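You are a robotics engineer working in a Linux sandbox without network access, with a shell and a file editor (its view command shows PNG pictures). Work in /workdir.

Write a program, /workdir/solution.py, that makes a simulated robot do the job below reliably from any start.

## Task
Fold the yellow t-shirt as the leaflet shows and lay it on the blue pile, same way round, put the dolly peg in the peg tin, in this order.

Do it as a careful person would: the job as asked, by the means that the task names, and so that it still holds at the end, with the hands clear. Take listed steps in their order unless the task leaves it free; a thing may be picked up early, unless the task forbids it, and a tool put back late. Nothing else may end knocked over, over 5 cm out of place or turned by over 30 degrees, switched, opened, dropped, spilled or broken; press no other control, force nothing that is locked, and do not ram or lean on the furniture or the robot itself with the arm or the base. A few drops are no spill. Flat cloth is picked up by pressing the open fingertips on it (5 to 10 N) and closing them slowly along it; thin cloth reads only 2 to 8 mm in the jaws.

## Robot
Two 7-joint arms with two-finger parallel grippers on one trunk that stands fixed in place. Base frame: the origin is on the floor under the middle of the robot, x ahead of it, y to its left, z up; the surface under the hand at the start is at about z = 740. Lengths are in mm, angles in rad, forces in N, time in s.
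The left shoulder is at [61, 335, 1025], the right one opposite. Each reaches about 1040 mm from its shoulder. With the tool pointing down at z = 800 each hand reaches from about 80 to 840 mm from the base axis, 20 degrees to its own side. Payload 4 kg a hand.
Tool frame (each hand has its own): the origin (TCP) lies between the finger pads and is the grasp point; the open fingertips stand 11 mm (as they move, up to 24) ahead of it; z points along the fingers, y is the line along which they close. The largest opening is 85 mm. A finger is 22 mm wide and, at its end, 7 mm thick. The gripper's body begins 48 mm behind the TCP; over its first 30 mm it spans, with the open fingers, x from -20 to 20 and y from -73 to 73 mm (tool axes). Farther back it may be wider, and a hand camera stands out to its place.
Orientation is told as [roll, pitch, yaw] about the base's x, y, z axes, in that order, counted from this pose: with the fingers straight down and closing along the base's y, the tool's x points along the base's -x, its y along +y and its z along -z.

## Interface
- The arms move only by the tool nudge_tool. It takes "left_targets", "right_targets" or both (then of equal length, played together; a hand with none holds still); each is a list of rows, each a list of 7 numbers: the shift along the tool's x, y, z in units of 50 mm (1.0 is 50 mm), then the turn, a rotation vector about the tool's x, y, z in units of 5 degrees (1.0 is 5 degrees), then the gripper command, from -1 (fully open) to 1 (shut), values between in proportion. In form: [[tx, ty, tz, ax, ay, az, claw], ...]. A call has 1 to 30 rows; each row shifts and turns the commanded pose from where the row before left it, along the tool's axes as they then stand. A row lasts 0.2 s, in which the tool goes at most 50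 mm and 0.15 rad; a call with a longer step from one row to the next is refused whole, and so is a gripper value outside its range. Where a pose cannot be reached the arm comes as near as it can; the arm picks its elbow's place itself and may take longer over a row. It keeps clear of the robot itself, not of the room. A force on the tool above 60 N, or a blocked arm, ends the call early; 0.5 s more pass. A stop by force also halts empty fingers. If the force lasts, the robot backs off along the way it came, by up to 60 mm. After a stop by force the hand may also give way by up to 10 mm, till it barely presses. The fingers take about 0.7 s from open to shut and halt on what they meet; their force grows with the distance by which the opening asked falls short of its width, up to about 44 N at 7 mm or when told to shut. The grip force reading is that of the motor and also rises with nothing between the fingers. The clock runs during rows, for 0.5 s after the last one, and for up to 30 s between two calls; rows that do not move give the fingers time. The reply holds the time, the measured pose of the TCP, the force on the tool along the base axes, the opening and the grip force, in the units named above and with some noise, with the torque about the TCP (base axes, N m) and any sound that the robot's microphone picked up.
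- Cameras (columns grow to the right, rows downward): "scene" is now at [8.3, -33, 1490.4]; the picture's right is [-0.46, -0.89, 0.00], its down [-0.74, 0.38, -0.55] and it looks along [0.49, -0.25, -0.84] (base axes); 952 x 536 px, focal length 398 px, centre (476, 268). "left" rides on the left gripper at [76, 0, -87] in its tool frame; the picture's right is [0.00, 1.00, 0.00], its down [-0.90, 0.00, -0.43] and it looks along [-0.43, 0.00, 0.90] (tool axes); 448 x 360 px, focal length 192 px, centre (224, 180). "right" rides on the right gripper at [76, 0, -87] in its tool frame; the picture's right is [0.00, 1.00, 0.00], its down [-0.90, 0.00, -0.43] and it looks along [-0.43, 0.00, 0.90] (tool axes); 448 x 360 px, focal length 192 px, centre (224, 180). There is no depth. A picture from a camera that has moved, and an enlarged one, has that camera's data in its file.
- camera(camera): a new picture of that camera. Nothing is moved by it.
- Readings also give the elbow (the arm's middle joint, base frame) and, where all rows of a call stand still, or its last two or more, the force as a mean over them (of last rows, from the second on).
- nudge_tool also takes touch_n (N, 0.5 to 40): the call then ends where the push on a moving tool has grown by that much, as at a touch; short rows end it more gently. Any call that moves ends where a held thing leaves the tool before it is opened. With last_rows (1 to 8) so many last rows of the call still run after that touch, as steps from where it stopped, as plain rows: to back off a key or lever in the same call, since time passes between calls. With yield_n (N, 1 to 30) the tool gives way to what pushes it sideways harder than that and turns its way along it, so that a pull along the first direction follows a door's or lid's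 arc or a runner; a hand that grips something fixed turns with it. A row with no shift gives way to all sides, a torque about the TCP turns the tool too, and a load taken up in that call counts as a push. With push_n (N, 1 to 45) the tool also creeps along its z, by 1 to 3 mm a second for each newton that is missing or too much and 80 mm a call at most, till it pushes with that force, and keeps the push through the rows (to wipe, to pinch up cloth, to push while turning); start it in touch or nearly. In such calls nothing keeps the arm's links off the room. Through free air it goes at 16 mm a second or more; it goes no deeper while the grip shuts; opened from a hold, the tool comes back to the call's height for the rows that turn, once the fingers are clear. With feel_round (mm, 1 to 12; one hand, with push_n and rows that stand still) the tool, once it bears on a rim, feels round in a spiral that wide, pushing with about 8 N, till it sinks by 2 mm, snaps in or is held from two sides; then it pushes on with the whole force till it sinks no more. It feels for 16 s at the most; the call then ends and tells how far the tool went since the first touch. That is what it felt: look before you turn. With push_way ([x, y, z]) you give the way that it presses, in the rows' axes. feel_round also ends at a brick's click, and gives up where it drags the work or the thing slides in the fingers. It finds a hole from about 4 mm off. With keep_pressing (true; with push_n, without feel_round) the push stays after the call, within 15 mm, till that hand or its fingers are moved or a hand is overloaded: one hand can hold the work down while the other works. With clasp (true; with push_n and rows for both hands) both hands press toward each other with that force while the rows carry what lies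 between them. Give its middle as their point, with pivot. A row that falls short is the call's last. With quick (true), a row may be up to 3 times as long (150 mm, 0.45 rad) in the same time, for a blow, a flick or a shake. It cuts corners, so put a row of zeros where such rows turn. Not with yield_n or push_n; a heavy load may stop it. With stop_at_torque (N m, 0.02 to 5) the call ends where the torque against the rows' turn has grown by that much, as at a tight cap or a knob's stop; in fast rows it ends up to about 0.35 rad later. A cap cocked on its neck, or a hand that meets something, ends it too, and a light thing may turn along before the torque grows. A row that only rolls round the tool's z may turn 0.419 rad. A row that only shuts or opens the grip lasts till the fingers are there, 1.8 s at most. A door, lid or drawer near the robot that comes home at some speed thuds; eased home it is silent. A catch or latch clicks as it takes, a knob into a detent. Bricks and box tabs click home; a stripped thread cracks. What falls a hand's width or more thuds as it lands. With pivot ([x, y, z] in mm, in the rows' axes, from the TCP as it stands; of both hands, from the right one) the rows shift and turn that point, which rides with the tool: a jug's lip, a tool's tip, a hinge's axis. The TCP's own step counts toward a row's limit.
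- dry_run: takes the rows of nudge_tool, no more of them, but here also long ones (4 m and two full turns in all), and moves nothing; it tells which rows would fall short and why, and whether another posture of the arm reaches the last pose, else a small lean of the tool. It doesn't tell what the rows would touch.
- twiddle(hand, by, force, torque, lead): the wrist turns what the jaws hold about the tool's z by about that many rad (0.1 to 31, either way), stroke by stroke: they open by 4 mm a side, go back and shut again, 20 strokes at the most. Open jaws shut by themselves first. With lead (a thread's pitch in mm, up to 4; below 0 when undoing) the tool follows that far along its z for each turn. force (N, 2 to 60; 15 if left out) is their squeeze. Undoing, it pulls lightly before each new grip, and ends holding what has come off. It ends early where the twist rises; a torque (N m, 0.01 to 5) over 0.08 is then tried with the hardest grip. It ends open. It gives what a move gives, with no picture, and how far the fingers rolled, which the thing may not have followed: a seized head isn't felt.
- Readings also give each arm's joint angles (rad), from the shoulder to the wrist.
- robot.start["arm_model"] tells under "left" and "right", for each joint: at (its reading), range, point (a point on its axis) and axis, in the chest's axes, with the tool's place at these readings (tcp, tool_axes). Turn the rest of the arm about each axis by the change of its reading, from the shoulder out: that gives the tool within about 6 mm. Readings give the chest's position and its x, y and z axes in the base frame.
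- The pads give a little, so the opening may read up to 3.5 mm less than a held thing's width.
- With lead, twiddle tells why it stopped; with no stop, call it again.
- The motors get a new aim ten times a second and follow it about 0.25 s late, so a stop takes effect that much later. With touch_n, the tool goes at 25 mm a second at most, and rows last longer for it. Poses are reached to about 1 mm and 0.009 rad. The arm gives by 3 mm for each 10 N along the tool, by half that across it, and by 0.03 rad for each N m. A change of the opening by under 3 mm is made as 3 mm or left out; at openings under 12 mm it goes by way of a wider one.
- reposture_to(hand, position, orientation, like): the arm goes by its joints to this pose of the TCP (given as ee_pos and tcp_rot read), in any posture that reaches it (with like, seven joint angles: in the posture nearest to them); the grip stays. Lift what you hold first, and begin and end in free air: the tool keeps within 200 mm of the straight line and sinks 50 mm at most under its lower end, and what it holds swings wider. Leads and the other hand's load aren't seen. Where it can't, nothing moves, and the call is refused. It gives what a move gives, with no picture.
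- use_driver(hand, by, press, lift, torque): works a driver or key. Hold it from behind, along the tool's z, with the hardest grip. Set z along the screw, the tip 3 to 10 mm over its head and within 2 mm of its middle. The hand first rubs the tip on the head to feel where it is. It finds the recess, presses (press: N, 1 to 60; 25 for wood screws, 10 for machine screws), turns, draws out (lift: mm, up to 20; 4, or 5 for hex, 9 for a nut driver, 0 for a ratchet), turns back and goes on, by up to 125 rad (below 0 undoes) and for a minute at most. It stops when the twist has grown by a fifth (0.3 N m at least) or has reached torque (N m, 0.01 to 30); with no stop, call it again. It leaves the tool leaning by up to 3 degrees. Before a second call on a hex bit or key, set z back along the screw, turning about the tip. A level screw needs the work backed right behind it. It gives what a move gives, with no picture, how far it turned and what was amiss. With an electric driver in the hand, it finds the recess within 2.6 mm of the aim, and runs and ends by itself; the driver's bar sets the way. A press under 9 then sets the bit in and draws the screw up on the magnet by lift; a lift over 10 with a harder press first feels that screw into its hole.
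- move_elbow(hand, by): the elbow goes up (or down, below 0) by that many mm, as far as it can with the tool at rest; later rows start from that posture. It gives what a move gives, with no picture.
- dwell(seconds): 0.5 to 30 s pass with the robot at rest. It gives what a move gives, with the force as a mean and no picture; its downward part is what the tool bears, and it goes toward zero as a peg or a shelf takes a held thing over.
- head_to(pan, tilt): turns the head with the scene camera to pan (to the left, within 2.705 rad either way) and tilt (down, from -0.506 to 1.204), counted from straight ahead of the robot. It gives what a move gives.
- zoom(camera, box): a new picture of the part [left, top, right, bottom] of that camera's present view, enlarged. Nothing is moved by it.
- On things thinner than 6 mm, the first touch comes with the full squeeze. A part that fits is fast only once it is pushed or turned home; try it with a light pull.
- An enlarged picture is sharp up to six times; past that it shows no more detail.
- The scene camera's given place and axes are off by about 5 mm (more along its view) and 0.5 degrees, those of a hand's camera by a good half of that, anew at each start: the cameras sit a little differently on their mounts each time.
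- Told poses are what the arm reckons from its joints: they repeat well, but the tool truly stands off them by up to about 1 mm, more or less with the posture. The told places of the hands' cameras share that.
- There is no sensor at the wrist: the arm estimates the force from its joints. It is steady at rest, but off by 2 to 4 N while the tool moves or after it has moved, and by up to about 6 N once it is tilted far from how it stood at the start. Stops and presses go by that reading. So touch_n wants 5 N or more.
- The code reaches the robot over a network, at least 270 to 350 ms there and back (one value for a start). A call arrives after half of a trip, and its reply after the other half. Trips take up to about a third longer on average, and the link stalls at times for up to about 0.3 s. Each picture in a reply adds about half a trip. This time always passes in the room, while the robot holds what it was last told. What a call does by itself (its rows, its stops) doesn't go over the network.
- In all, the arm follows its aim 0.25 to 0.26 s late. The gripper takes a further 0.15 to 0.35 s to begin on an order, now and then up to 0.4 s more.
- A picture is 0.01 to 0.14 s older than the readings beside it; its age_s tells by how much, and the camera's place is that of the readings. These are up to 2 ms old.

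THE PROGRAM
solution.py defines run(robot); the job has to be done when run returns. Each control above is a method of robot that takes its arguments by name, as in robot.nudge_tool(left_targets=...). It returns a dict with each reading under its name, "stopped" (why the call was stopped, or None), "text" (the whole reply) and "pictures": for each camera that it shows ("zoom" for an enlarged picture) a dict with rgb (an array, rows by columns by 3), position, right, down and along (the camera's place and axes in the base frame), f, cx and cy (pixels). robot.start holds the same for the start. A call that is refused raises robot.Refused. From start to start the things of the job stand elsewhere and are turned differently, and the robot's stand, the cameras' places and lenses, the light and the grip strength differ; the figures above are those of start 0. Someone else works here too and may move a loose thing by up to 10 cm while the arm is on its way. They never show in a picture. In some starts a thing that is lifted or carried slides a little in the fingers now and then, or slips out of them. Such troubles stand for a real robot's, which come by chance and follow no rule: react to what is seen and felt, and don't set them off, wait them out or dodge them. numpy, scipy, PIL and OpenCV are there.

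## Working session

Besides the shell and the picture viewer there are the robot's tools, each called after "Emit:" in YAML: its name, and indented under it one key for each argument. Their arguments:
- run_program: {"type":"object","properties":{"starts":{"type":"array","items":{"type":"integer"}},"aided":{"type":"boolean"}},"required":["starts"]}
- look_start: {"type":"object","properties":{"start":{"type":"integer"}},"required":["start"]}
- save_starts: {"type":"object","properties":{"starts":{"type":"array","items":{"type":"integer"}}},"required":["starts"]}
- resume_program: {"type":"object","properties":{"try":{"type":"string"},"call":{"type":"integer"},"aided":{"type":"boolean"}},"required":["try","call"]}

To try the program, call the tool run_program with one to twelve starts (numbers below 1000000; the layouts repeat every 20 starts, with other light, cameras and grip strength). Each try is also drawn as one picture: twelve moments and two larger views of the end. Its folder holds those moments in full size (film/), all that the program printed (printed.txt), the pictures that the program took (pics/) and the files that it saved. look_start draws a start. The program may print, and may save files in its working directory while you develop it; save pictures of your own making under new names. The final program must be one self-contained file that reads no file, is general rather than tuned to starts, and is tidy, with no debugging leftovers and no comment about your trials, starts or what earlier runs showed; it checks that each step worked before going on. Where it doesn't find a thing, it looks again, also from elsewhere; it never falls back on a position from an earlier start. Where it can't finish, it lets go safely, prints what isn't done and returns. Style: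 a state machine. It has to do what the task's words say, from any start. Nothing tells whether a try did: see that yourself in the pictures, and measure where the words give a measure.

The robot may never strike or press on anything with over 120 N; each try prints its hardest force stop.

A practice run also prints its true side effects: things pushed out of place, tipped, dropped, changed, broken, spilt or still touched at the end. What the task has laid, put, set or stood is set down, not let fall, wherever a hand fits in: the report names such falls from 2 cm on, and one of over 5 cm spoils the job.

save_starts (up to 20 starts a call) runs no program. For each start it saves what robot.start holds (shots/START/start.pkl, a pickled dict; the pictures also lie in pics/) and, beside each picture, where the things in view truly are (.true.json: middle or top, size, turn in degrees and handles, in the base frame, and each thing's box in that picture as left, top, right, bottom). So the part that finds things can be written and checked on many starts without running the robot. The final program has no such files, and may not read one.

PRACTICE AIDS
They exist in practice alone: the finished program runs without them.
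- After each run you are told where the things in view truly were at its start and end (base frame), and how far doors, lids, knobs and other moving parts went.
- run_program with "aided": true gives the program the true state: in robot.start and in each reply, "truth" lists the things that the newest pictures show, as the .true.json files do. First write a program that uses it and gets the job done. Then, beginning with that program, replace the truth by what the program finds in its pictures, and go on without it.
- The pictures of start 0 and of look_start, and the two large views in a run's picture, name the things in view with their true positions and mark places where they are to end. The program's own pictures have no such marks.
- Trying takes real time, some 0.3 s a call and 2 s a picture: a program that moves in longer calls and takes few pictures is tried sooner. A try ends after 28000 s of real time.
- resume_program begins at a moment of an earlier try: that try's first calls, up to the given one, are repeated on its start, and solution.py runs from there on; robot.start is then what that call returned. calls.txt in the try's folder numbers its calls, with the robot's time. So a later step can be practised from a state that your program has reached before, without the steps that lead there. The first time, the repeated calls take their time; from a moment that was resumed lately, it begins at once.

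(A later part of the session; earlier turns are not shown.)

```bash
cd /workdir && wc -l core.py dev/*.py && cat core.py
```

```text
 1055 core.py
   74 dev/patch.py
   10 dev/r1.py
 1139 total
"""Fold the yellow t-shirt as the leaflet shows, lay it on the blue pile, put the peg in the tin.

Lengths are in mm and angles in degrees, in the robot's base frame.
"""
from collections import Counter, namedtuple
from enum import Enum

import cv2
import numpy as np
from scipy.optimize import least_squares
from scipy.spatial import cKDTree
from scipy.spatial.transform import Rotation

# The things.
TABLE = 740.0
CLOTH = TABLE + 3
PILE_TOP = TABLE + 42
TIN_FLOOR, TIN_RIM = TABLE + 4, TABLE + 35
FOLDED_WIDTH, FOLDED_LENGTH = 180.0, 220.0      # from the leaflet
TOLERANCE = 17.0                                # from the leaflet

# The robot.
SIDE = {"left": 1, "right": -1}
OTHER = {"left": "right", "right": "left"}
FINGERS_DOWN = np.diag([-1.0, 1.0, -1.0])
TCP_TO_TIP, WRIST_TO_TIP = 23.5, 333.0
MIN_STRETCH, MAX_STRETCH = 268.0, 712.0         # from shoulder to wrist
HEAD_PAN, HEAD_TILT = -0.08, 1.06               # rad
ROWS_PER_CALL = 30

# How cloth is pinched: the inner fingertip stands `depth` inside the edge.
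Pinch = namedtuple("Pinch", "depth opening force")
SHOULDER_PINCH = Pinch(30, 38, 7)
SIDE_PINCH = Pinch(29, 33, 7)
HEM_PINCH = Pinch(28, 36, 7)
BUNDLE_PINCH = Pinch(40, 50, 9)

# How it is folded.
SHOULDER_GRIP = 145.0                           # from the shirt's middle line
SLEEVE_TURN, HEM_TURN = 102.0, 107.0            # the hands swing round these lines
HEM_SHORT = 24.0                                # the hem ends this far short of the collar
LAY_END = 21.0                                  # the hands end this far inside the pile's edge
LAY_DRAG = 27.0                                 # the collar lands this far out and is drawn in
BUNDLE_YAW = {"left": 90.0, "right": -270.0}    # both hand cameras on the side of the pile
PEG_GRIP = 5.0                                  # fingertips above the peg's underside
ATTEMPTS = 4


class Trouble(Exception):
    """A step did not go as it should."""


# ---------------------------------------------------------------- plane geometry

Box = namedtuple("Box", "centre angle length width")


def unit(angle):
    return np.array([np.cos(np.radians(angle)), np.sin(np.radians(angle))])


def bearing(vector):
    return float(np.degrees(np.arctan2(vector[1], vector[0])))


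def wrap(angle, about=0.0, period=360.0):
    return (angle - about + period / 2) % period - period / 2 + about


def distance(a, b):
    return float(np.linalg.norm(np.asarray(a) - b))


def bounding_box(points):
    centre, size, angle = cv2.minAreaRect(points.astype("f4"))
    angle += 90 * (size[1] > size[0])
    return Box(np.array(centre), wrap(angle, period=180), max(size), min(size))


def ends_of(box):
    return box.centre + np.outer([-0.5, 0.5], box.length * unit(box.angle))


def normals(outline):
    along = np.roll(outline, -5, 0) - np.roll(outline, 5, 0)
    along /= np.maximum(np.linalg.norm(along, axis=1, keepdims=True), 1e-6)
    normal = np.c_[along[:, 1], -along[:, 0]]
    return normal if np.sum((outline - outline.mean(0)) * normal) > 0 else -normal


def edge_near(outline, point):
    """The outline's point next to `point`, and the direction that leads out there."""
    nearest = np.argmin(np.linalg.norm(outline - point, axis=1))
    around = outline[np.linalg.norm(outline - outline[nearest], axis=1) < 18]
    centre = around.mean(0)
    out = np.linalg.svd(around - centre)[2][1]
    out *= np.sign(out @ normals(outline)[nearest])
    return outline[nearest] + out * ((centre - outline[nearest]) @ out), bearing(out)


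class Shape:
    """An outline in its own frame: u runs along `angle`, v to the left of it."""

    def __init__(self, outline, angle):
        self.outline, self.angle = outline, angle
        self.eu, self.ev = unit(angle), unit(angle + 90)
        self.u, self.v = outline @ self.eu, outline @ self.ev
        self.area = cv2.contourArea(outline.astype("f4"))

    def at(self, u, v):
        return u * self.eu + v * self.ev

    def side(self, u0, u1, sign):
        """v as a line in u, along the left (1) or right (-1) edge."""
        return self._fit(self.u, self.v, u0, u1, sign)

    def end(self, v0, v1, sign):
        """u as a line in v, along the front (1) or back (-1) edge."""
        return self._fit(self.v, self.u, v0, v1, sign)

    @staticmethod
    def _fit(a, b, a0, a1, sign):
        x = np.linspace(a0, a1, 30)
        y = np.array([sign * np.max(sign * b[abs(a - t) < 1.5], initial=-1e4) for t in x])
        i, j = np.triu_indices(30, 8)
        slope = np.median((y[j] - y[i]) / (x[j] - x[i]))
        return np.poly1d([slope, np.median(y - slope * x)])


class Garment(Shape):
    """A shape squared to its straight sides; u runs from the collar to the `foot`."""

    def __init__(self, outline, angle, straight=(200, 40)):
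        for _ in range(4):
            super().__init__(outline, angle)
            top = np.percentile(self.u, 92)
            self.edge = {s: self.side(top - straight[0], top - straight[1], s) for s in (1, -1)}
            angle += np.degrees(np.arctan(np.mean([edge[1] for edge in self.edge.values()])))
        self.waist = top - np.mean(straight)
        self.middle = np.mean([edge(self.waist) for edge in self.edge.values()])
        self.half = self.edge[1](self.waist) - self.middle
        self.foot = self.end(self.middle - 0.75 * self.half, self.middle + 0.75 * self.half, 1)
        self.collar = self.u.min()
        self.length = self.foot(self.middle) - self.collar


class Bundle(Garment):
    """A folded shirt."""

    def __init__(self, outline, angle):
        super().__init__(outline, angle, straight=(170, 25))
        self.centre = self.at(self.collar + self.length / 2, self.middle)

    def collar_is_back(self):
        """The neckline makes that end hollow."""
        back = self.end(self.middle - 20, self.middle + 20, -1)(self.middle) - self.u.min()
        front = self.u.max() - self.end(self.middle - 20, self.middle + 20, 1)(self.middle)
        return back > front


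# ---------------------------------------------------------------- poses of a hand
# A pose is [x, y, z of the fingertips, yaw, lean toward x, lean toward y, opening].

def pose(xy, z, yaw, lean=(0, 0), opening=0.0):
    return np.array([xy[0], xy[1], z, yaw, lean[0], lean[1], opening], float)


def alter(p, shift=(0, 0), up=0.0, z=None, lean=None, opening=None):
    return pose(p[:2] + shift, (p[2] if z is None else z) + up, p[3],
                p[4:6] if lean is None else lean, p[6] if opening is None else opening)


def leaning(lean):
    return Rotation.from_rotvec([-lean[1], lean[0], 0], degrees=True).as_matrix()


def axes(p):
    return leaning(p[4:6]) @ Rotation.from_euler("z", p[3], degrees=True).as_matrix() @ FINGERS_DOWN


def tcp(p):
    return p[:3] - TCP_TO_TIP * axes(p)[:, 2]


def pose_from_axes(tip, tool, yaw_about, opening):
    back = -tool[:, 2]
    tilt = np.degrees(np.arccos(np.clip(back[2], -1, 1)))
    lean = tilt * back[:2] / max(np.linalg.norm(back[:2]), 1e-9)
    upright = leaning(lean).T @ tool @ FINGERS_DOWN
    return pose(tip, tip[2], wrap(bearing(upright[:, 0]), yaw_about), lean, opening)


def tipped(p, lean):
    """The pose tilted as a whole about its fingertips."""
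    return pose_from_axes(p[:3], leaning(lean) @ axes(p), p[3], p[6])


def shoulder(hand):
    return np.array([61.0, 335.0 * SIDE[hand], 1025.0])


def arm_vector(hand, p):
    return p[:3] - WRIST_TO_TIP * axes(p)[:, 2] - shoulder(hand)


def stretch(hand, p):
    return np.linalg.norm(arm_vector(hand, p))


def reachable(hand, p, along=None):
    """The pose, leant as little as is needed to bring the wrist within the arm's range."""
    if MIN_STRETCH <= stretch(hand, p) <= MAX_STRETCH:
        return p
    if along is None:
        along = unit(bearing(arm_vector(hand, p)))
    nearest = []
    for extra in np.arange(0.5, 55, 0.5):
        for sign in (1, -1):
            q = alter(p, lean=p[4:6] + sign * extra * along)
            miss = max(MIN_STRETCH - stretch(hand, q), stretch(hand, q) - MAX_STRETCH)
            if miss <= 0:
                return q
            nearest.append((miss + 0.3 * extra, q))
    return min(nearest, key=lambda item: item[0])[1]


def rest_pose(hand):
    return pose((400, SIDE[hand] * 500), TABLE + 140, SIDE[hand] * 90, opening=30)


def on_cloth(p, clearance=3.0):
    """The pose lowered till the lower corner of a fingertip is just above the table."""
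    return alter(p, z=TABLE + clearance + 11 * np.sin(np.radians(np.linalg.norm(p[4:6]))))


def pinch_pose(hand, edge, outward, yaw_about, pinch, lean=0.0):
    """Open fingertips astride the cloth's edge, leaning along that edge only."""
    along = unit(outward + 90)
    if along @ (shoulder(hand)[:2] - edge) < 0:
        along = -along
    centre = edge - unit(outward) * (pinch.depth - pinch.opening / 2)
    p = pose(centre, TABLE + 5, wrap(outward - 90, yaw_about, 180), along * lean, pinch.opening)
    return on_cloth(reachable(hand, p, along))


def arc(start, end, steps):
    """Poses that take a flap of cloth over its fold line, slack enough not to pull on it."""
    height = 0.4 * distance(start[:2], end[:2])
    path = []
    for t in np.arange(1, steps + 1) / steps:
        p = start + (end - start) * t
        p[:2] = start[:2] + (end - start)[:2] * (1 - np.cos(np.pi * t)) / 2
        path.append(alter(p, up=height * np.sin(np.pi * t), opening=0))
    return path


# ---------------------------------------------------------------- the arms

class Arms:
    """Moves both hands through poses; raises Trouble where they do not get there."""

    def __init__(self, robot):
        self.robot, self.reading = robot, robot.start
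        self.now = {}
        self.trail = None           # the way that pinched cloth has come
        for hand, side in SIDE.items():
            azimuth = bearing(self.reading[hand + "_ee_pos"] - shoulder(hand))
            twist = np.degrees(self.reading[hand + "_joint angles"][6])
            self.now[hand] = self.measured(hand, azimuth + side * (180 - twist), min(self.width(hand), 85))

    def width(self, hand):
        return self.reading[hand + "_width"]

    def frame(self, hand):
        turn = Rotation.from_euler("xyz", self.reading[hand + "_tcp_rot"]).as_matrix()
        return np.array(self.reading[hand + "_ee_pos"], float), turn @ FINGERS_DOWN

    def measured(self, hand, yaw_about, opening):
        place, tool = self.frame(hand)
        return pose_from_axes(place + TCP_TO_TIP * tool[:, 2], tool, yaw_about, opening)

    def rows(self, hand, path):
        place, tool = self.frame(hand)
        rows = []
        for p in path:
            turn = Rotation.from_matrix(tool.T @ axes(p)).as_rotvec(degrees=True)
            grip = np.clip(1 - 2 * p[6] / 85, -1, 1)
            rows.append([float(x) for x in (*(tool.T @ (tcp(p) - place) / 50), *(turn / 5), grip)])
            place, tool = tcp(p), axes(p)
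        return rows

    def send(self, paths, **options):
        """One call. Tells what kept the hands from the paths' ends, if anything did."""
        targets = {hand + "_targets": self.rows(hand, path) for hand, path in paths.items()}
        self.reading = self.robot.nudge_tool(**targets, **options)
        short = any(distance(self.frame(hand)[0], tcp(path[-1])) > 12 for hand, path in paths.items())
        why = self.reading["stopped"] or ("a hand fell short" if short else None)
        for hand, path in paths.items():
            p = path[-1]
            if why:
                p = min(path, key=lambda q: distance(self.frame(hand)[0], tcp(q)))
                p = self.measured(hand, p[3], p[6])
            self.now[hand] = p
        return why

    def play(self, paths, **options):
        count = max(len(path) for path in paths.values())
        for first in range(0, count, ROWS_PER_CALL):
            why = self.send({h: path[first:first + ROWS_PER_CALL] for h, path in paths.items()}, **options)
            if why:
                raise Trouble(why)

    def plan(self, keys, step=46.0):
        """Rows through the key poses, in step for both hands and within the limits of a row."""
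        paths = {hand: [self.now[hand]] for hand in keys}
        start = {hand: self.now[hand] for hand in keys}
        for i in range(max(len(poses) for poses in keys.values())):
            goal = {hand: poses[min(i, len(poses) - 1)] for hand, poses in keys.items()}
            gaps = {hand: goal[hand] - start[hand] for hand in keys}
            least = max(max(np.linalg.norm(g[:3]) / step, np.linalg.norm(g[3:6]) / 7.8) for g in gaps.values())
            for count in range(max(1, int(np.ceil(least))), 150):
                legs = {hand: [reachable(hand, start[hand] + gap * j / count) for j in range(count + 1)]
                        for hand, gap in gaps.items()}
                if all(distance(tcp(a), tcp(b)) < 48
                       and Rotation.from_matrix(axes(a).T @ axes(b)).magnitude() < 0.14
                       for leg in legs.values() for a, b in zip(leg, leg[1:])):
                    break
            for hand in keys:
                paths[hand] += legs[hand][1:]
            start = goal
        return {hand: path[1:] for hand, path in paths.items()}

    def move(self, keys, step=46.0):
        self.play(self.plan(keys, step))

    def touch_down(self, hand, z):
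        """Sinks toward z till something is felt; gives the height reached."""
        self.send(self.plan({hand: [alter(self.now[hand], z=z)]}, step=5), touch_n=8)
        return self.frame(hand)[0][2] - TCP_TO_TIP

    def grip(self, hand, opening):
        self.play({hand: [alter(self.now[hand], opening=opening)] * 5})

    def pinch(self, hands, pinch):
        """Presses the fingertips on the cloth and closes them slowly along it."""
        shares = (1, 1, 0.8, 0.6, 0.4, 0.2, 0, 0)
        self.play({hand: [alter(self.now[hand], opening=pinch.opening * share) for share in shares]
                   for hand in hands}, push_n=pinch.force)
        self.trail = {hand: [self.now[hand]] for hand in hands}
        self.check_cloth()

    def check_cloth(self):
        for hand in self.trail:
            if self.width(hand) < 0.8:
                raise Trouble(f"the {hand} hand holds no cloth")

    def carry(self, keys, step=46.0, settle=0):
        """Moves pinched cloth, and notes the way so that it can be taken back."""
        paths = {hand: path + path[-1:] * settle for hand, path in self.plan(keys, step).items()}
        for hand, path in paths.items():
            self.trail[hand] += path
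        self.play(paths)
        self.check_cloth()

    def take_back(self):
        """Lays pinched cloth down again along the way that it came."""
        hand = next(iter(self.trail))
        reached = int(np.argmin([distance(p[:3], self.now[hand][:3]) for p in self.trail[hand]]))
        self.move({hand: trail[reached::-1] for hand, trail in self.trail.items()})

    def release(self, keys):
< truncated lines 377-774 >
...+ np.ptp(self.shirt.v) / 2, middle + self.shirt.half)
        return points[..., 1] < edge + 35

    def look_at_shirt(self, kind, z, centre=None):
        """The face-down shirt, with u running away from the robot."""
        view = self.eyes.look_closely(self.spread.outline.mean(0) if centre is None else centre, 295)
        return kind(self.eyes.search("shirt", lambda v: find_shirt(v, z), view), 0)

    def shoulder_pinches(self):
        shirt, poses = self.shirt, {}
        for hand, side in SIDE.items():
            v = shirt.middle - side * SHOULDER_GRIP
            seam = shirt.end(v - 40, v + 40, -1)
            outward = wrap(shirt.angle - 180 - np.degrees(np.arctan(seam[1])))
            poses[hand] = pinch_pose(hand, shirt.at(seam(v), v), outward, side * 110, SHOULDER_PINCH)
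        return poses

    def turn_face_down(self):
        """Lifts the shirt by its shoulders, swings it out and lays it down toward the robot."""
        arms, eyes = self.arms, self.eyes
        arms.move({hand: [alter(p, z=TABLE + 110)] for hand, p in self.shoulder_pinches().items()})
        hand_views = [eyes.look(hand) for hand in SIDE]
        eyes.check_unmoved(self.shirt.outline)
        self.measure_spread_shirt(hand_views)
        arms.move({hand: [p] for hand, p in self.shoulder_pinches().items()})
        arms.pinch(SIDE, SHOULDER_PINCH)

        shirt, (x, y) = self.shirt, self.place
        half = distance(arms.now["left"][:2], arms.now["right"][:2]) / 2 + 6
        aside = (shirt.at(shirt.foot(shirt.middle), shirt.middle)[1] - y) / 2

        def both(*keys):
            return {hand: [pose((x + ahead, y + left + side * half), TABLE + height, side * 90, (-pitch, -side * roll))
                           for ahead, left, height, pitch, roll in keys] for hand, side in SIDE.items()}

        swing = both((300, aside, 300, 20, 5), (350, 0, 435, 45, 5), (490, 0, 435, 60, 5))
        arms.carry({hand: [alter(arms.now[hand], 25 * shirt.eu, up=60)] + swing[hand] for hand in SIDE}, step=42)
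        arms.carry(both((445, 0, 385, 55, 5), (250, 0, 195, 35, 5), (85, 0, 35, 20, 2.5), (55, 0, 10, 20, 0)), step=30)
        let_go = {hand: alter(p, opening=30) for hand, p in arms.now.items()}
        arms.release({hand: [p, alter(p, (-20, 0), up=25), alter(p, z=TABLE + 120)] for hand, p in let_go.items()})
        arms.withdraw()

        self.spread = self.look_at_shirt(Garment, CLOTH, self.place + (shirt.length / 2, 0))
        if shows_print(eyes.last, self.spread.outline) or self.spread.area < 0.8 * shirt.area:
            raise Trouble("it does not lie spread out face down")
        return State.FOLD_RIGHT

    def fold_right(self):
        self.fold_side(-1)
        return State.FOLD_LEFT

    def fold_left(self):
        self.fold_side(1)
        return State.FOLD_HEM

    def fold_side(self, side):
        """One hand takes the sleeve and the other the hem's corner, and they swing inward."""
        arms = self.arms
        hem_hand = "left" if side > 0 else "right"
        sleeve_hand = OTHER[hem_hand]
        shirt = self.look_at_shirt(Garment, CLOTH)
        middle = self.middle_line(shirt)
        out = side * shirt.ev

        v = side * (np.max(side * shirt.v) - 30)
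        sleeve, sleeve_out = edge_near(shirt.outline, shirt.at(shirt.end(v - 3, v + 3, -1)(v), v))
        u = shirt.foot(middle + side * 130) - 24
        corner = shirt.at(u, shirt.side(u - 70, u, side)(u))
        outward = {sleeve_hand: wrap(sleeve_out, shirt.angle + side * 90), hem_hand: shirt.angle + side * 90}
        poses = {sleeve_hand: pinch_pose(sleeve_hand, sleeve, sleeve_out, -side * 150, SIDE_PINCH, lean=25),
                 hem_hand: pinch_pose(hem_hand, corner, outward[hem_hand], 0, SIDE_PINCH, lean=8)}
        overhang = {hand: poses[hand][:2] @ out - side * middle - line
                    for hand, line in ((sleeve_hand, SLEEVE_TURN), (hem_hand, HEM_TURN))}
        hands = [hand for hand in SIDE if overhang[hand] > 5]

        if hands:
            arms.move({hand: [alter(poses[hand], -out * 200 * (hand == sleeve_hand), z=TABLE + 90)] for hand in hands})
            self.eyes.check_unmoved(shirt.outline)
            arms.move({hand: [alter(poses[hand], z=TABLE + 45), poses[hand]] for hand in hands})
            arms.pinch(hands, SIDE_PINCH)
            paths, ways = {}, {}
            for hand in hands:
                p, edge = arms.now[hand], unit(outward[hand])
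                ways[hand] = edge - 2 * (edge @ out) * out
                lean = 40 * ways[hand] + (p[4:6] - 2 * (p[4:6] @ out) * out) * (hand == hem_hand)
                height = 16 if hand == sleeve_hand and side > 0 else 12
                yaw = p[3] - 2 * (outward[hand] - outward[hem_hand])
                paths[hand] = arc(p, pose(p[:2] - 2 * overhang[hand] * out, TABLE + height, yaw, lean), 16)
            arms.carry(paths)
            self.slip_off(ways)
            arms.withdraw(last=hem_hand)

        shirt = self.look_at_shirt(Garment, CLOTH)
        if np.max(side * (shirt.v - self.middle_line(shirt))) > FOLDED_WIDTH / 2 + 2 * TOLERANCE:
            raise Trouble("that side still sticks out")

    def middle_line(self, shirt):
        """Where the middle of the spread shirt lies in the frame of the partly folded one."""
        before = self.spread.at(self.spread.waist, self.spread.middle) @ shirt.ev
        by_left_edge = shirt.edge[1](shirt.waist) - self.spread.half
        return by_left_edge if by_left_edge > before - 30 else before

    def slip_off(self, ways):
        """Opens the fingers and draws them off the cloth's edge, each along its way."""
        keys = {}
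        for hand, way in ways.items():
            p = alter(reachable(hand, self.arms.now[hand]), 4 * way, up=7, opening=22)
            keys[hand] = [p, alter(p, 25 * way, up=14), alter(p, 35 * way, up=100)]
        self.arms.release(keys)

    def fold_hem(self):
        arms = self.arms
        strip = self.look_at_shirt(Garment, CLOTH + 3)
        if strip.length > 1.5 * FOLDED_LENGTH:
            poses = {}
            for hand, side in SIDE.items():
                v = strip.middle + side * (strip.half - 20)
                poses[hand] = pinch_pose(hand, strip.at(strip.foot(v), v), strip.angle, side * 270, HEM_PINCH, lean=4)
            arms.move({hand: [alter(p, SIDE[hand] * 30 * strip.ev, z=TABLE + 70)] for hand, p in poses.items()})
            self.eyes.check_unmoved(strip.outline, CLOTH + 3)
            arms.move({hand: [alter(p, z=TABLE + 35), p] for hand, p in poses.items()})
            arms.pinch(SIDE, HEM_PINCH)
            goal = strip.collar + HEM_SHORT + HEM_PINCH.depth
            for pitch in range(35, -1, -5):
                ends = {hand: tipped(alter(p, strip.eu * (goal - p[:2] @ strip.eu), z=TABLE + 26), -strip.eu * pitch)
                        for hand, p in arms.now.items()}
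                if all(stretch(hand, p) > MIN_STRETCH + 5 for hand, p in ends.items()):
                    break
            arms.carry({hand: arc(arms.now[hand], ends[hand], 22) for hand in SIDE})
            self.slip_off({hand: -strip.eu for hand in SIDE})
            arms.withdraw()
        if self.look_at_shirt(Bundle, TABLE + 14).length > FOLDED_LENGTH + 3 * TOLERANCE:
            raise Trouble("the hem is not at the collar")
        return State.LAY_ON_PILE

    def over_pile(self, hand, grip, roll, key):
        """A pose over the pile; `key` is the way from its near edge, the height and the pitch."""
        pile, (ahead, height, pitch) = self.pile, key
        xy = pile.at(pile.foot(pile.middle) - ahead, pile.middle - SIDE[hand] * grip)
        p = pose(xy, PILE_TOP + height, BUNDLE_YAW[hand] + pile.angle - 180, -pile.ev * SIDE[hand] * roll)
        return tipped(p, pile.eu * pitch)

    def plan_laying(self, grip, length):
        """The keys of the laying, and for each hand the least roll with which it reaches them all."""
        def reaches(hand, roll):
            return all(MIN_STRETCH + 7 < stretch(hand, self.over_pile(hand, grip, roll, key)) < MAX_STRETCH
                       for key in keys)

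        landing = LAY_END + length + LAY_DRAG
        for pitch, most in ((15, 35), (20, 40), (30, 45), (40, 45), (45, 50), (50, 55), (55, 60)):
            for last in (10, 0, -10, -20, 20):
                keys = [(landing + 5, length + 37, pitch), (landing, length + 2, pitch),
                        (LAY_END + 50, 40, last), (LAY_END + 10, 16, last), (LAY_END, 12, last)]
                choices = {"left": range(20, most + 1, 5), "right": range(15, 31, 5)}
                rolls = {hand: next((roll for roll in choices[hand] if reaches(hand, roll)), None) for hand in SIDE}
                if None not in rolls.values():
                    return keys, rolls
        raise Trouble("the pile is out of reach")

    def lay_on_pile(self):
        """Hangs the bundle by its fold, lands its collar end on the pile and lays it toward the robot."""
        arms, eyes = self.arms, self.eyes
        self.pile = eyes.search("pile", find_pile)
        bundle = self.look_at_shirt(Bundle, TABLE + 14)
        grip = bundle.half - 28
        length = bundle.foot(bundle.middle) - bundle.end(bundle.middle - grip, bundle.middle + grip, -1)(bundle.middle)
        keys, rolls = self.plan_laying(grip, length)
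        poses = {}
        for hand, side in SIDE.items():
            v = bundle.middle + side * grip
            xy = bundle.at(bundle.foot(v) - BUNDLE_PINCH.depth + BUNDLE_PINCH.opening / 2, v)
            lean = side * rolls[hand] * bundle.ev
            poses[hand] = on_cloth(pose(xy, 0, BUNDLE_YAW[hand] + bundle.angle, lean, BUNDLE_PINCH.opening), 8)
        arms.move({hand: [alter(p, SIDE[hand] * 30 * bundle.ev, z=TABLE + 80)] for hand, p in poses.items()})
        eyes.check_unmoved(bundle.outline, TABLE + 14)
        arms.move({hand: [alter(p, z=TABLE + 50), p] for hand, p in poses.items()})
        arms.pinch(SIDE, BUNDLE_PINCH)
        arms.carry({hand: [alter(p, -40 * bundle.eu, z=z) for z in (TABLE + 110, PILE_TOP + keys[0][1])]
                    for hand, p in arms.now.items()}, step=35)

        pile = find_pile(eyes.look())
        if pile and distance(pile.centre, self.pile.centre) > 12:
            self.pile = pile
        paths = {hand: [self.over_pile(hand, grip, rolls[hand], key) for key in keys] for hand in SIDE}
        arms.carry({hand: path[:1] for hand, path in paths.items()}, step=35, settle=6)
        arms.carry({hand: path[1:] for hand, path in paths.items()}, step=20)
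        arms.release({hand: [alter(p, up=up, opening=40) for up in (0, 45, 100)] for hand, p in arms.now.items()})
        return State.CHECK_PILE

    def check_pile(self):
        self.arms.move({"left": [alter(rest_pose("left"), (0, -150), up=20)]})
        self.arms.rest()
        shirt, pile = self.eyes.search("folded shirt", find_shirt_on_pile), self.pile
        laid = Shape(shirt.outline, pile.angle)
        gaps = [np.percentile(mine, share) - np.percentile(theirs, share)
                for mine, theirs in ((laid.u, pile.u), (laid.v, pile.v)) for share in (3, 97)]
        if np.max(np.abs(gaps)) > 1.5 * TOLERANCE:
            print(f"Not done: an edge of the shirt lies {np.max(np.abs(gaps)):.0f} mm off the pile's.")
        return State.LOOK_FOR_PEG

    # -------- the peg

    def clear_peg(self):
        wish = self.place + (0.75 * self.shirt.length, 310)
        barred = self.swept_by_shirt(GRID)
        self.shift_peg(self.eyes.search("free place", lambda view: find_free_spot(view, wish, barred)))
        return State.SURVEY

    def look_for_peg(self):
        self.peg = self.eyes.search("peg", find_peg)
        tin = self.eyes.search("tin", find_tin)
        offsets = ends_of(self.peg) - tin.centre
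        if (np.all(abs(offsets @ unit(tin.angle)) < tin.length / 2 + 5)
                and np.all(abs(offsets @ unit(tin.angle + 90)) < tin.width / 2 + 5)):
            return State.DONE
        within_reach = stretch("right", pose(self.peg.centre, TABLE + 70, 0)) < MAX_STRETCH - 30
        return State.PEG_TO_TIN if within_reach else State.PASS_PEG

    def pass_peg(self):
        wish = self.spread.outline.mean(0)
        self.shift_peg(self.eyes.search("free place", lambda view: find_free_spot(view, wish)))
        return State.LOOK_FOR_PEG

    def holds_peg(self):
        return 9 < self.arms.width(self.peg_hand) < 24

    def pick_peg(self, hand):
        """Hovers over the peg till the hand's camera finds it where it was expected, then takes it."""
        arms, peg = self.arms, self.peg

        def over(box, height):
            easy = bearing(box.centre - shoulder(hand)[:2]) + SIDE[hand] * 115
            return pose(box.centre, TABLE + height, wrap(box.angle, easy, 180), opening=46)

        arms.move({hand: [over(peg, 110)]})
        for _ in range(ATTEMPTS):
            arms.move({hand: [over(peg, 60)]})
            expected, peg = peg, find_peg(self.eyes.look(hand))
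            if peg is None:
                raise Trouble("the peg is not under the hand")
            if distance(peg.centre, expected.centre) < 12:
                break
        p = over(peg, 28)
        p[3] = wrap(p[3], arms.now[hand][3], 180)
        arms.move({hand: [p]})
        if arms.touch_down(hand, TABLE + PEG_GRIP) > TABLE + PEG_GRIP + 7:
            raise Trouble("the fingers met something above the table")
        self.peg_hand = hand
        arms.grip(hand, 0)
        self.carry_peg([alter(arms.now[hand], z=TABLE + 30)])

    def carry_peg(self, keys):
        self.arms.move({self.peg_hand: keys}, step=30)
        if not self.holds_peg():
            raise Trouble("the peg is not in the hand")

    def set_peg_down(self, floor):
        arms, hand = self.arms, self.peg_hand
        if arms.touch_down(hand, floor + PEG_GRIP - 4) > floor + PEG_GRIP + 14:
            raise Trouble("the peg met something on its way down")
        arms.grip(hand, 28)
        self.peg_hand = None
        arms.move({hand: [alter(arms.now[hand], z=TABLE + 140)]})
        arms.rest(hand)

    def shift_peg(self, spot):
        self.pick_peg("left")
        self.carry_peg([pose(spot, TABLE + 30, 90)])
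        self.set_peg_down(TABLE)

    def peg_to_tin(self):
        """Carries the peg low, round the pile, and stands it lengthwise in the tin."""
        tin = self.eyes.search("tin", find_tin)
        self.pick_peg("right")
        beside = self.pile.outline[:, 1].max() + 110
        yaw = wrap(tin.angle, -90, 180)
        lane = (tin.centre[0], max(beside, tin.centre[1] + 200))
        self.carry_peg([pose((self.arms.now["right"][0], max(lane[1], self.arms.now["right"][1])), TABLE + 30, yaw),
                        pose(lane, TABLE + 30, yaw), pose(lane, TIN_RIM + 20, yaw)])
        tin = find_tin(self.eyes.look()) or tin
        self.carry_peg([pose(tin.centre, TIN_RIM + 20, wrap(tin.angle, yaw, 180))])
        self.set_peg_down(TIN_FLOOR)
        return State.LOOK_FOR_PEG


def run(robot):
    Job(robot).run()
```

```bash
cd /workdir && cat mk.sh && cat dev/patch.py && ls dev runs tmp && cat dev/r1.py
```

```text
#!/bin/bash
cat core.py dev/patch.py ${1:+dev/$1.py} > solution.py; python3 -m py_compile solution.py; date


# ======== development patch
import builtins, time, pickle, traceback, sys
_LOG=open('log.txt','a'); _T0=time.time()
def print(*a,**k): builtins.print(*a,file=_LOG,flush=True)
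np.set_printoptions(precision=1,suppress=True)
def _tag():
    f=sys._getframe(2); n=[]
    while f:
        if f.f_code.co_name not in('send','play','move','_send','run','<lambda>','_w','<module>'): n.append(f.f_code.co_name)
        if f.f_code.co_name=='run': break
        f=f.f_back
    return '<'.join(n[:3])
_send0=Arms.send
def _send(s,paths,**kw):
    tag=_tag()
    if hasattr(s.robot,'gaps') and isinstance(s.robot.gaps,dict): s.robot.tag=tag
    why=_send0(s,paths,**kw); l=s.reading
    ex=[x for x in l['text'].split('\n') if x and not x.startswith(('left_','right_','time','chest','head','truth','hardest','stops so')) and 'joints allow' not in x]
    if ex or why: print('   TEXT',tag,why,ex)
    print(tag,'t=%.1f real=%.0f'%(l['time'],time.time()-_T0),*['\n    %s %s tip%s F%s w%.1f g%.1f j%s'%(h[0],s.now[h],s.measured(h,0,0)[:3],l[h+'_ft_force'],l[h+'_width'],l[h+'_grip_force'],list(np.round(l[h+'_joint angles'],2).tolist())) for h in SIDE])
    return why
Arms.send=_send
_rp0=Arms.reposture
def _rp(s,h):
    ok=_rp0(s,h)
    if not ok: print('NOREPOSTURE',h,s.now[h])
    return ok
Arms.reposture=_rp
for _s in State:
    if _s is State.DONE: continue
    def _mk(name,f):
        def _w(self):
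            print('STATE',name,'t=%.0f'%self.arms.reading['time'])
            try: return f(self)
            except Exception as e:
                if not isinstance(e,Trouble): print(traceback.format_exc())
                raise
        return _w
    setattr(Job,_s.name.lower(),_mk(_s.name,getattr(Job,_s.name.lower())))
_las0=Job.look_at_shirt
def _las(s,kind,z,centre=None):
    g=_las0(s,kind,z,centre); m=s.middle_line(g) if s.spread else g.middle
    print('SHAPE a %.1f mid %.0f w %.0f len %.0f area %.0f | L %.0f %.0f R %.0f %.0f'%(g.angle,g.middle,2*g.half,g.length,g.area/1000,*[sg*(g.side(u-30,u+30,sg)(u)-m) for sg in(1,-1) for u in(g.collar+80,g.collar+g.length-50)]))
    return g
Job.look_at_shirt=_las
for _n in('with_hands_raised','with_head_turned','with_hand_cameras'):
    def _mk(name,f):
        def _w(self,find): print('SEARCH',name); return f(self,find)
        return _w
    setattr(Eyes,_n,_mk(_n,getattr(Eyes,_n)))
class _Spy:
    def __init__(s,r): s.__dict__['r']=r
    def __getattr__(s,n):
        f=getattr(s.r,n)
        if n not in('camera','zoom'): return f
        def g(**k):
            o=f(**k)
            for t in o.get('truth',[]):
                if t['name'] in('yellow t-shirt','dolly peg'): print('TRUTH',{k:t[k] for k in t if k not in('box','own_corners','size')})
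            return o
        return g
def which(robot):
    key=tuple(robot.start['left_ee_pos'][:2])
    L={0:(531.1,113.4),1:(486.5,242.2),2:(514.7,173.2),3:(433.0,153.6),4:(451.7,83.8),5:(457.5,45.8),6:(554.2,293.8),7:(492.3,230.4),8:(465.8,280.9),9:(509.9,187.6),10:(523.5,346.0),11:(509.1,188.6),12:(491.5,233.4),13:(470.1,272.6),14:(375.3,25.2),15:(548.2,304.2),16:(512.1,181.5),17:(423.5,178.8),18:(505.1,199.8),19:(497.9,219.0)}
    return min(L,key=lambda k:np.hypot(L[k][0]-key[0],L[k][1]-key[1]))
VARIANTS={}
def run(robot):
    V=VARIANTS.get(which(robot),{}); print('VARIANT',V); globals().update(V)
    job=Job(_Spy(robot)); job.run(); print('END t=%.0f'%job.arms.reading['time'])
    pickle.dump(job.eyes.fix,open('fix.pkl','wb'))
    if job.pile:
        job.eyes.look(); job.eyes.look_closely(job.pile.centre+(60,0),200)
dev:
patch.py
r1.py

runs:
002_start19
003_start19
004_start15
004_start18
004_start19
005_start19
006_start15
006_start18
006_start19
007_start10
007_start12
007_start15
007_start18
007_start19
007_start3
007_start7
007_start8
008_start1
008_start10
008_start12
008_start15
008_start16
008_start17
008_start18
008_start19
008_start3
008_start7
008_start8
008_start9
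009_start1
009_start10
009_start12
009_start15
009_start16
009_start17
009_start18
009_start19
009_start3
009_start7
009_start8
009_start9
010_start10
010_start11
010_start14
010_start3
011_start1
011_start10
011_start12
011_start15
011_start16
011_start17
011_start18
011_start19
011_start3
011_start7
011_start8
011_start9
012_start20
012_start22
012_start23
012_start24
012_start25
012_start26
012_start28
012_start31
012_start33
012_start34
012_start35
012_start37
013_start40
013_start42
013_start43
013_start44
013_start45
013_start46
013_start49
013_start51
013_start52
013_start53
013_start54
013_start55

tmp:
a.png
cands.pkl
d1.py
d2.py
d3.py
d4.py
d5.py
ev.py
fake.py
fin.py
hang.py
kin.py
leaf.png
log.txt
m0.png
m1.png
m2.png
m3.png
m4.png
mime.py
mont.py
pegset.py
pegv.py
r.png
rect.py
state.pkl
sweep.py
tcal.py
top.py
v.py
w.py
def run(robot):
    a=Arms(robot); e=Eyes(robot,a)
    a.now={'left':np.array([342.4,113.5,752.,240.,-19.9,2.3,0]),'right':np.array([666.1,33,752,-.3,-20.6,26.8,0])}
    def snap():
        e.look(); e.look_closely(np.array([560.,60]),200); e.look('right'); print(a.reading['right_ft_force'],a.reading['right_width'])
    snap(); keys={}
    for hand,way in {'left':unit(150),'right':unit(89.7)}.items():
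        p=alter(reachable(hand,a.now[hand]),4*way,up=7,opening=22); keys[hand]=[p,alter(p,25*way,up=14),alter(p,35*way,up=100)]
    a.move(keys); snap()
    a.move({'right':[(a.now['right']+rest_pose('right'))/2]}); snap()
```

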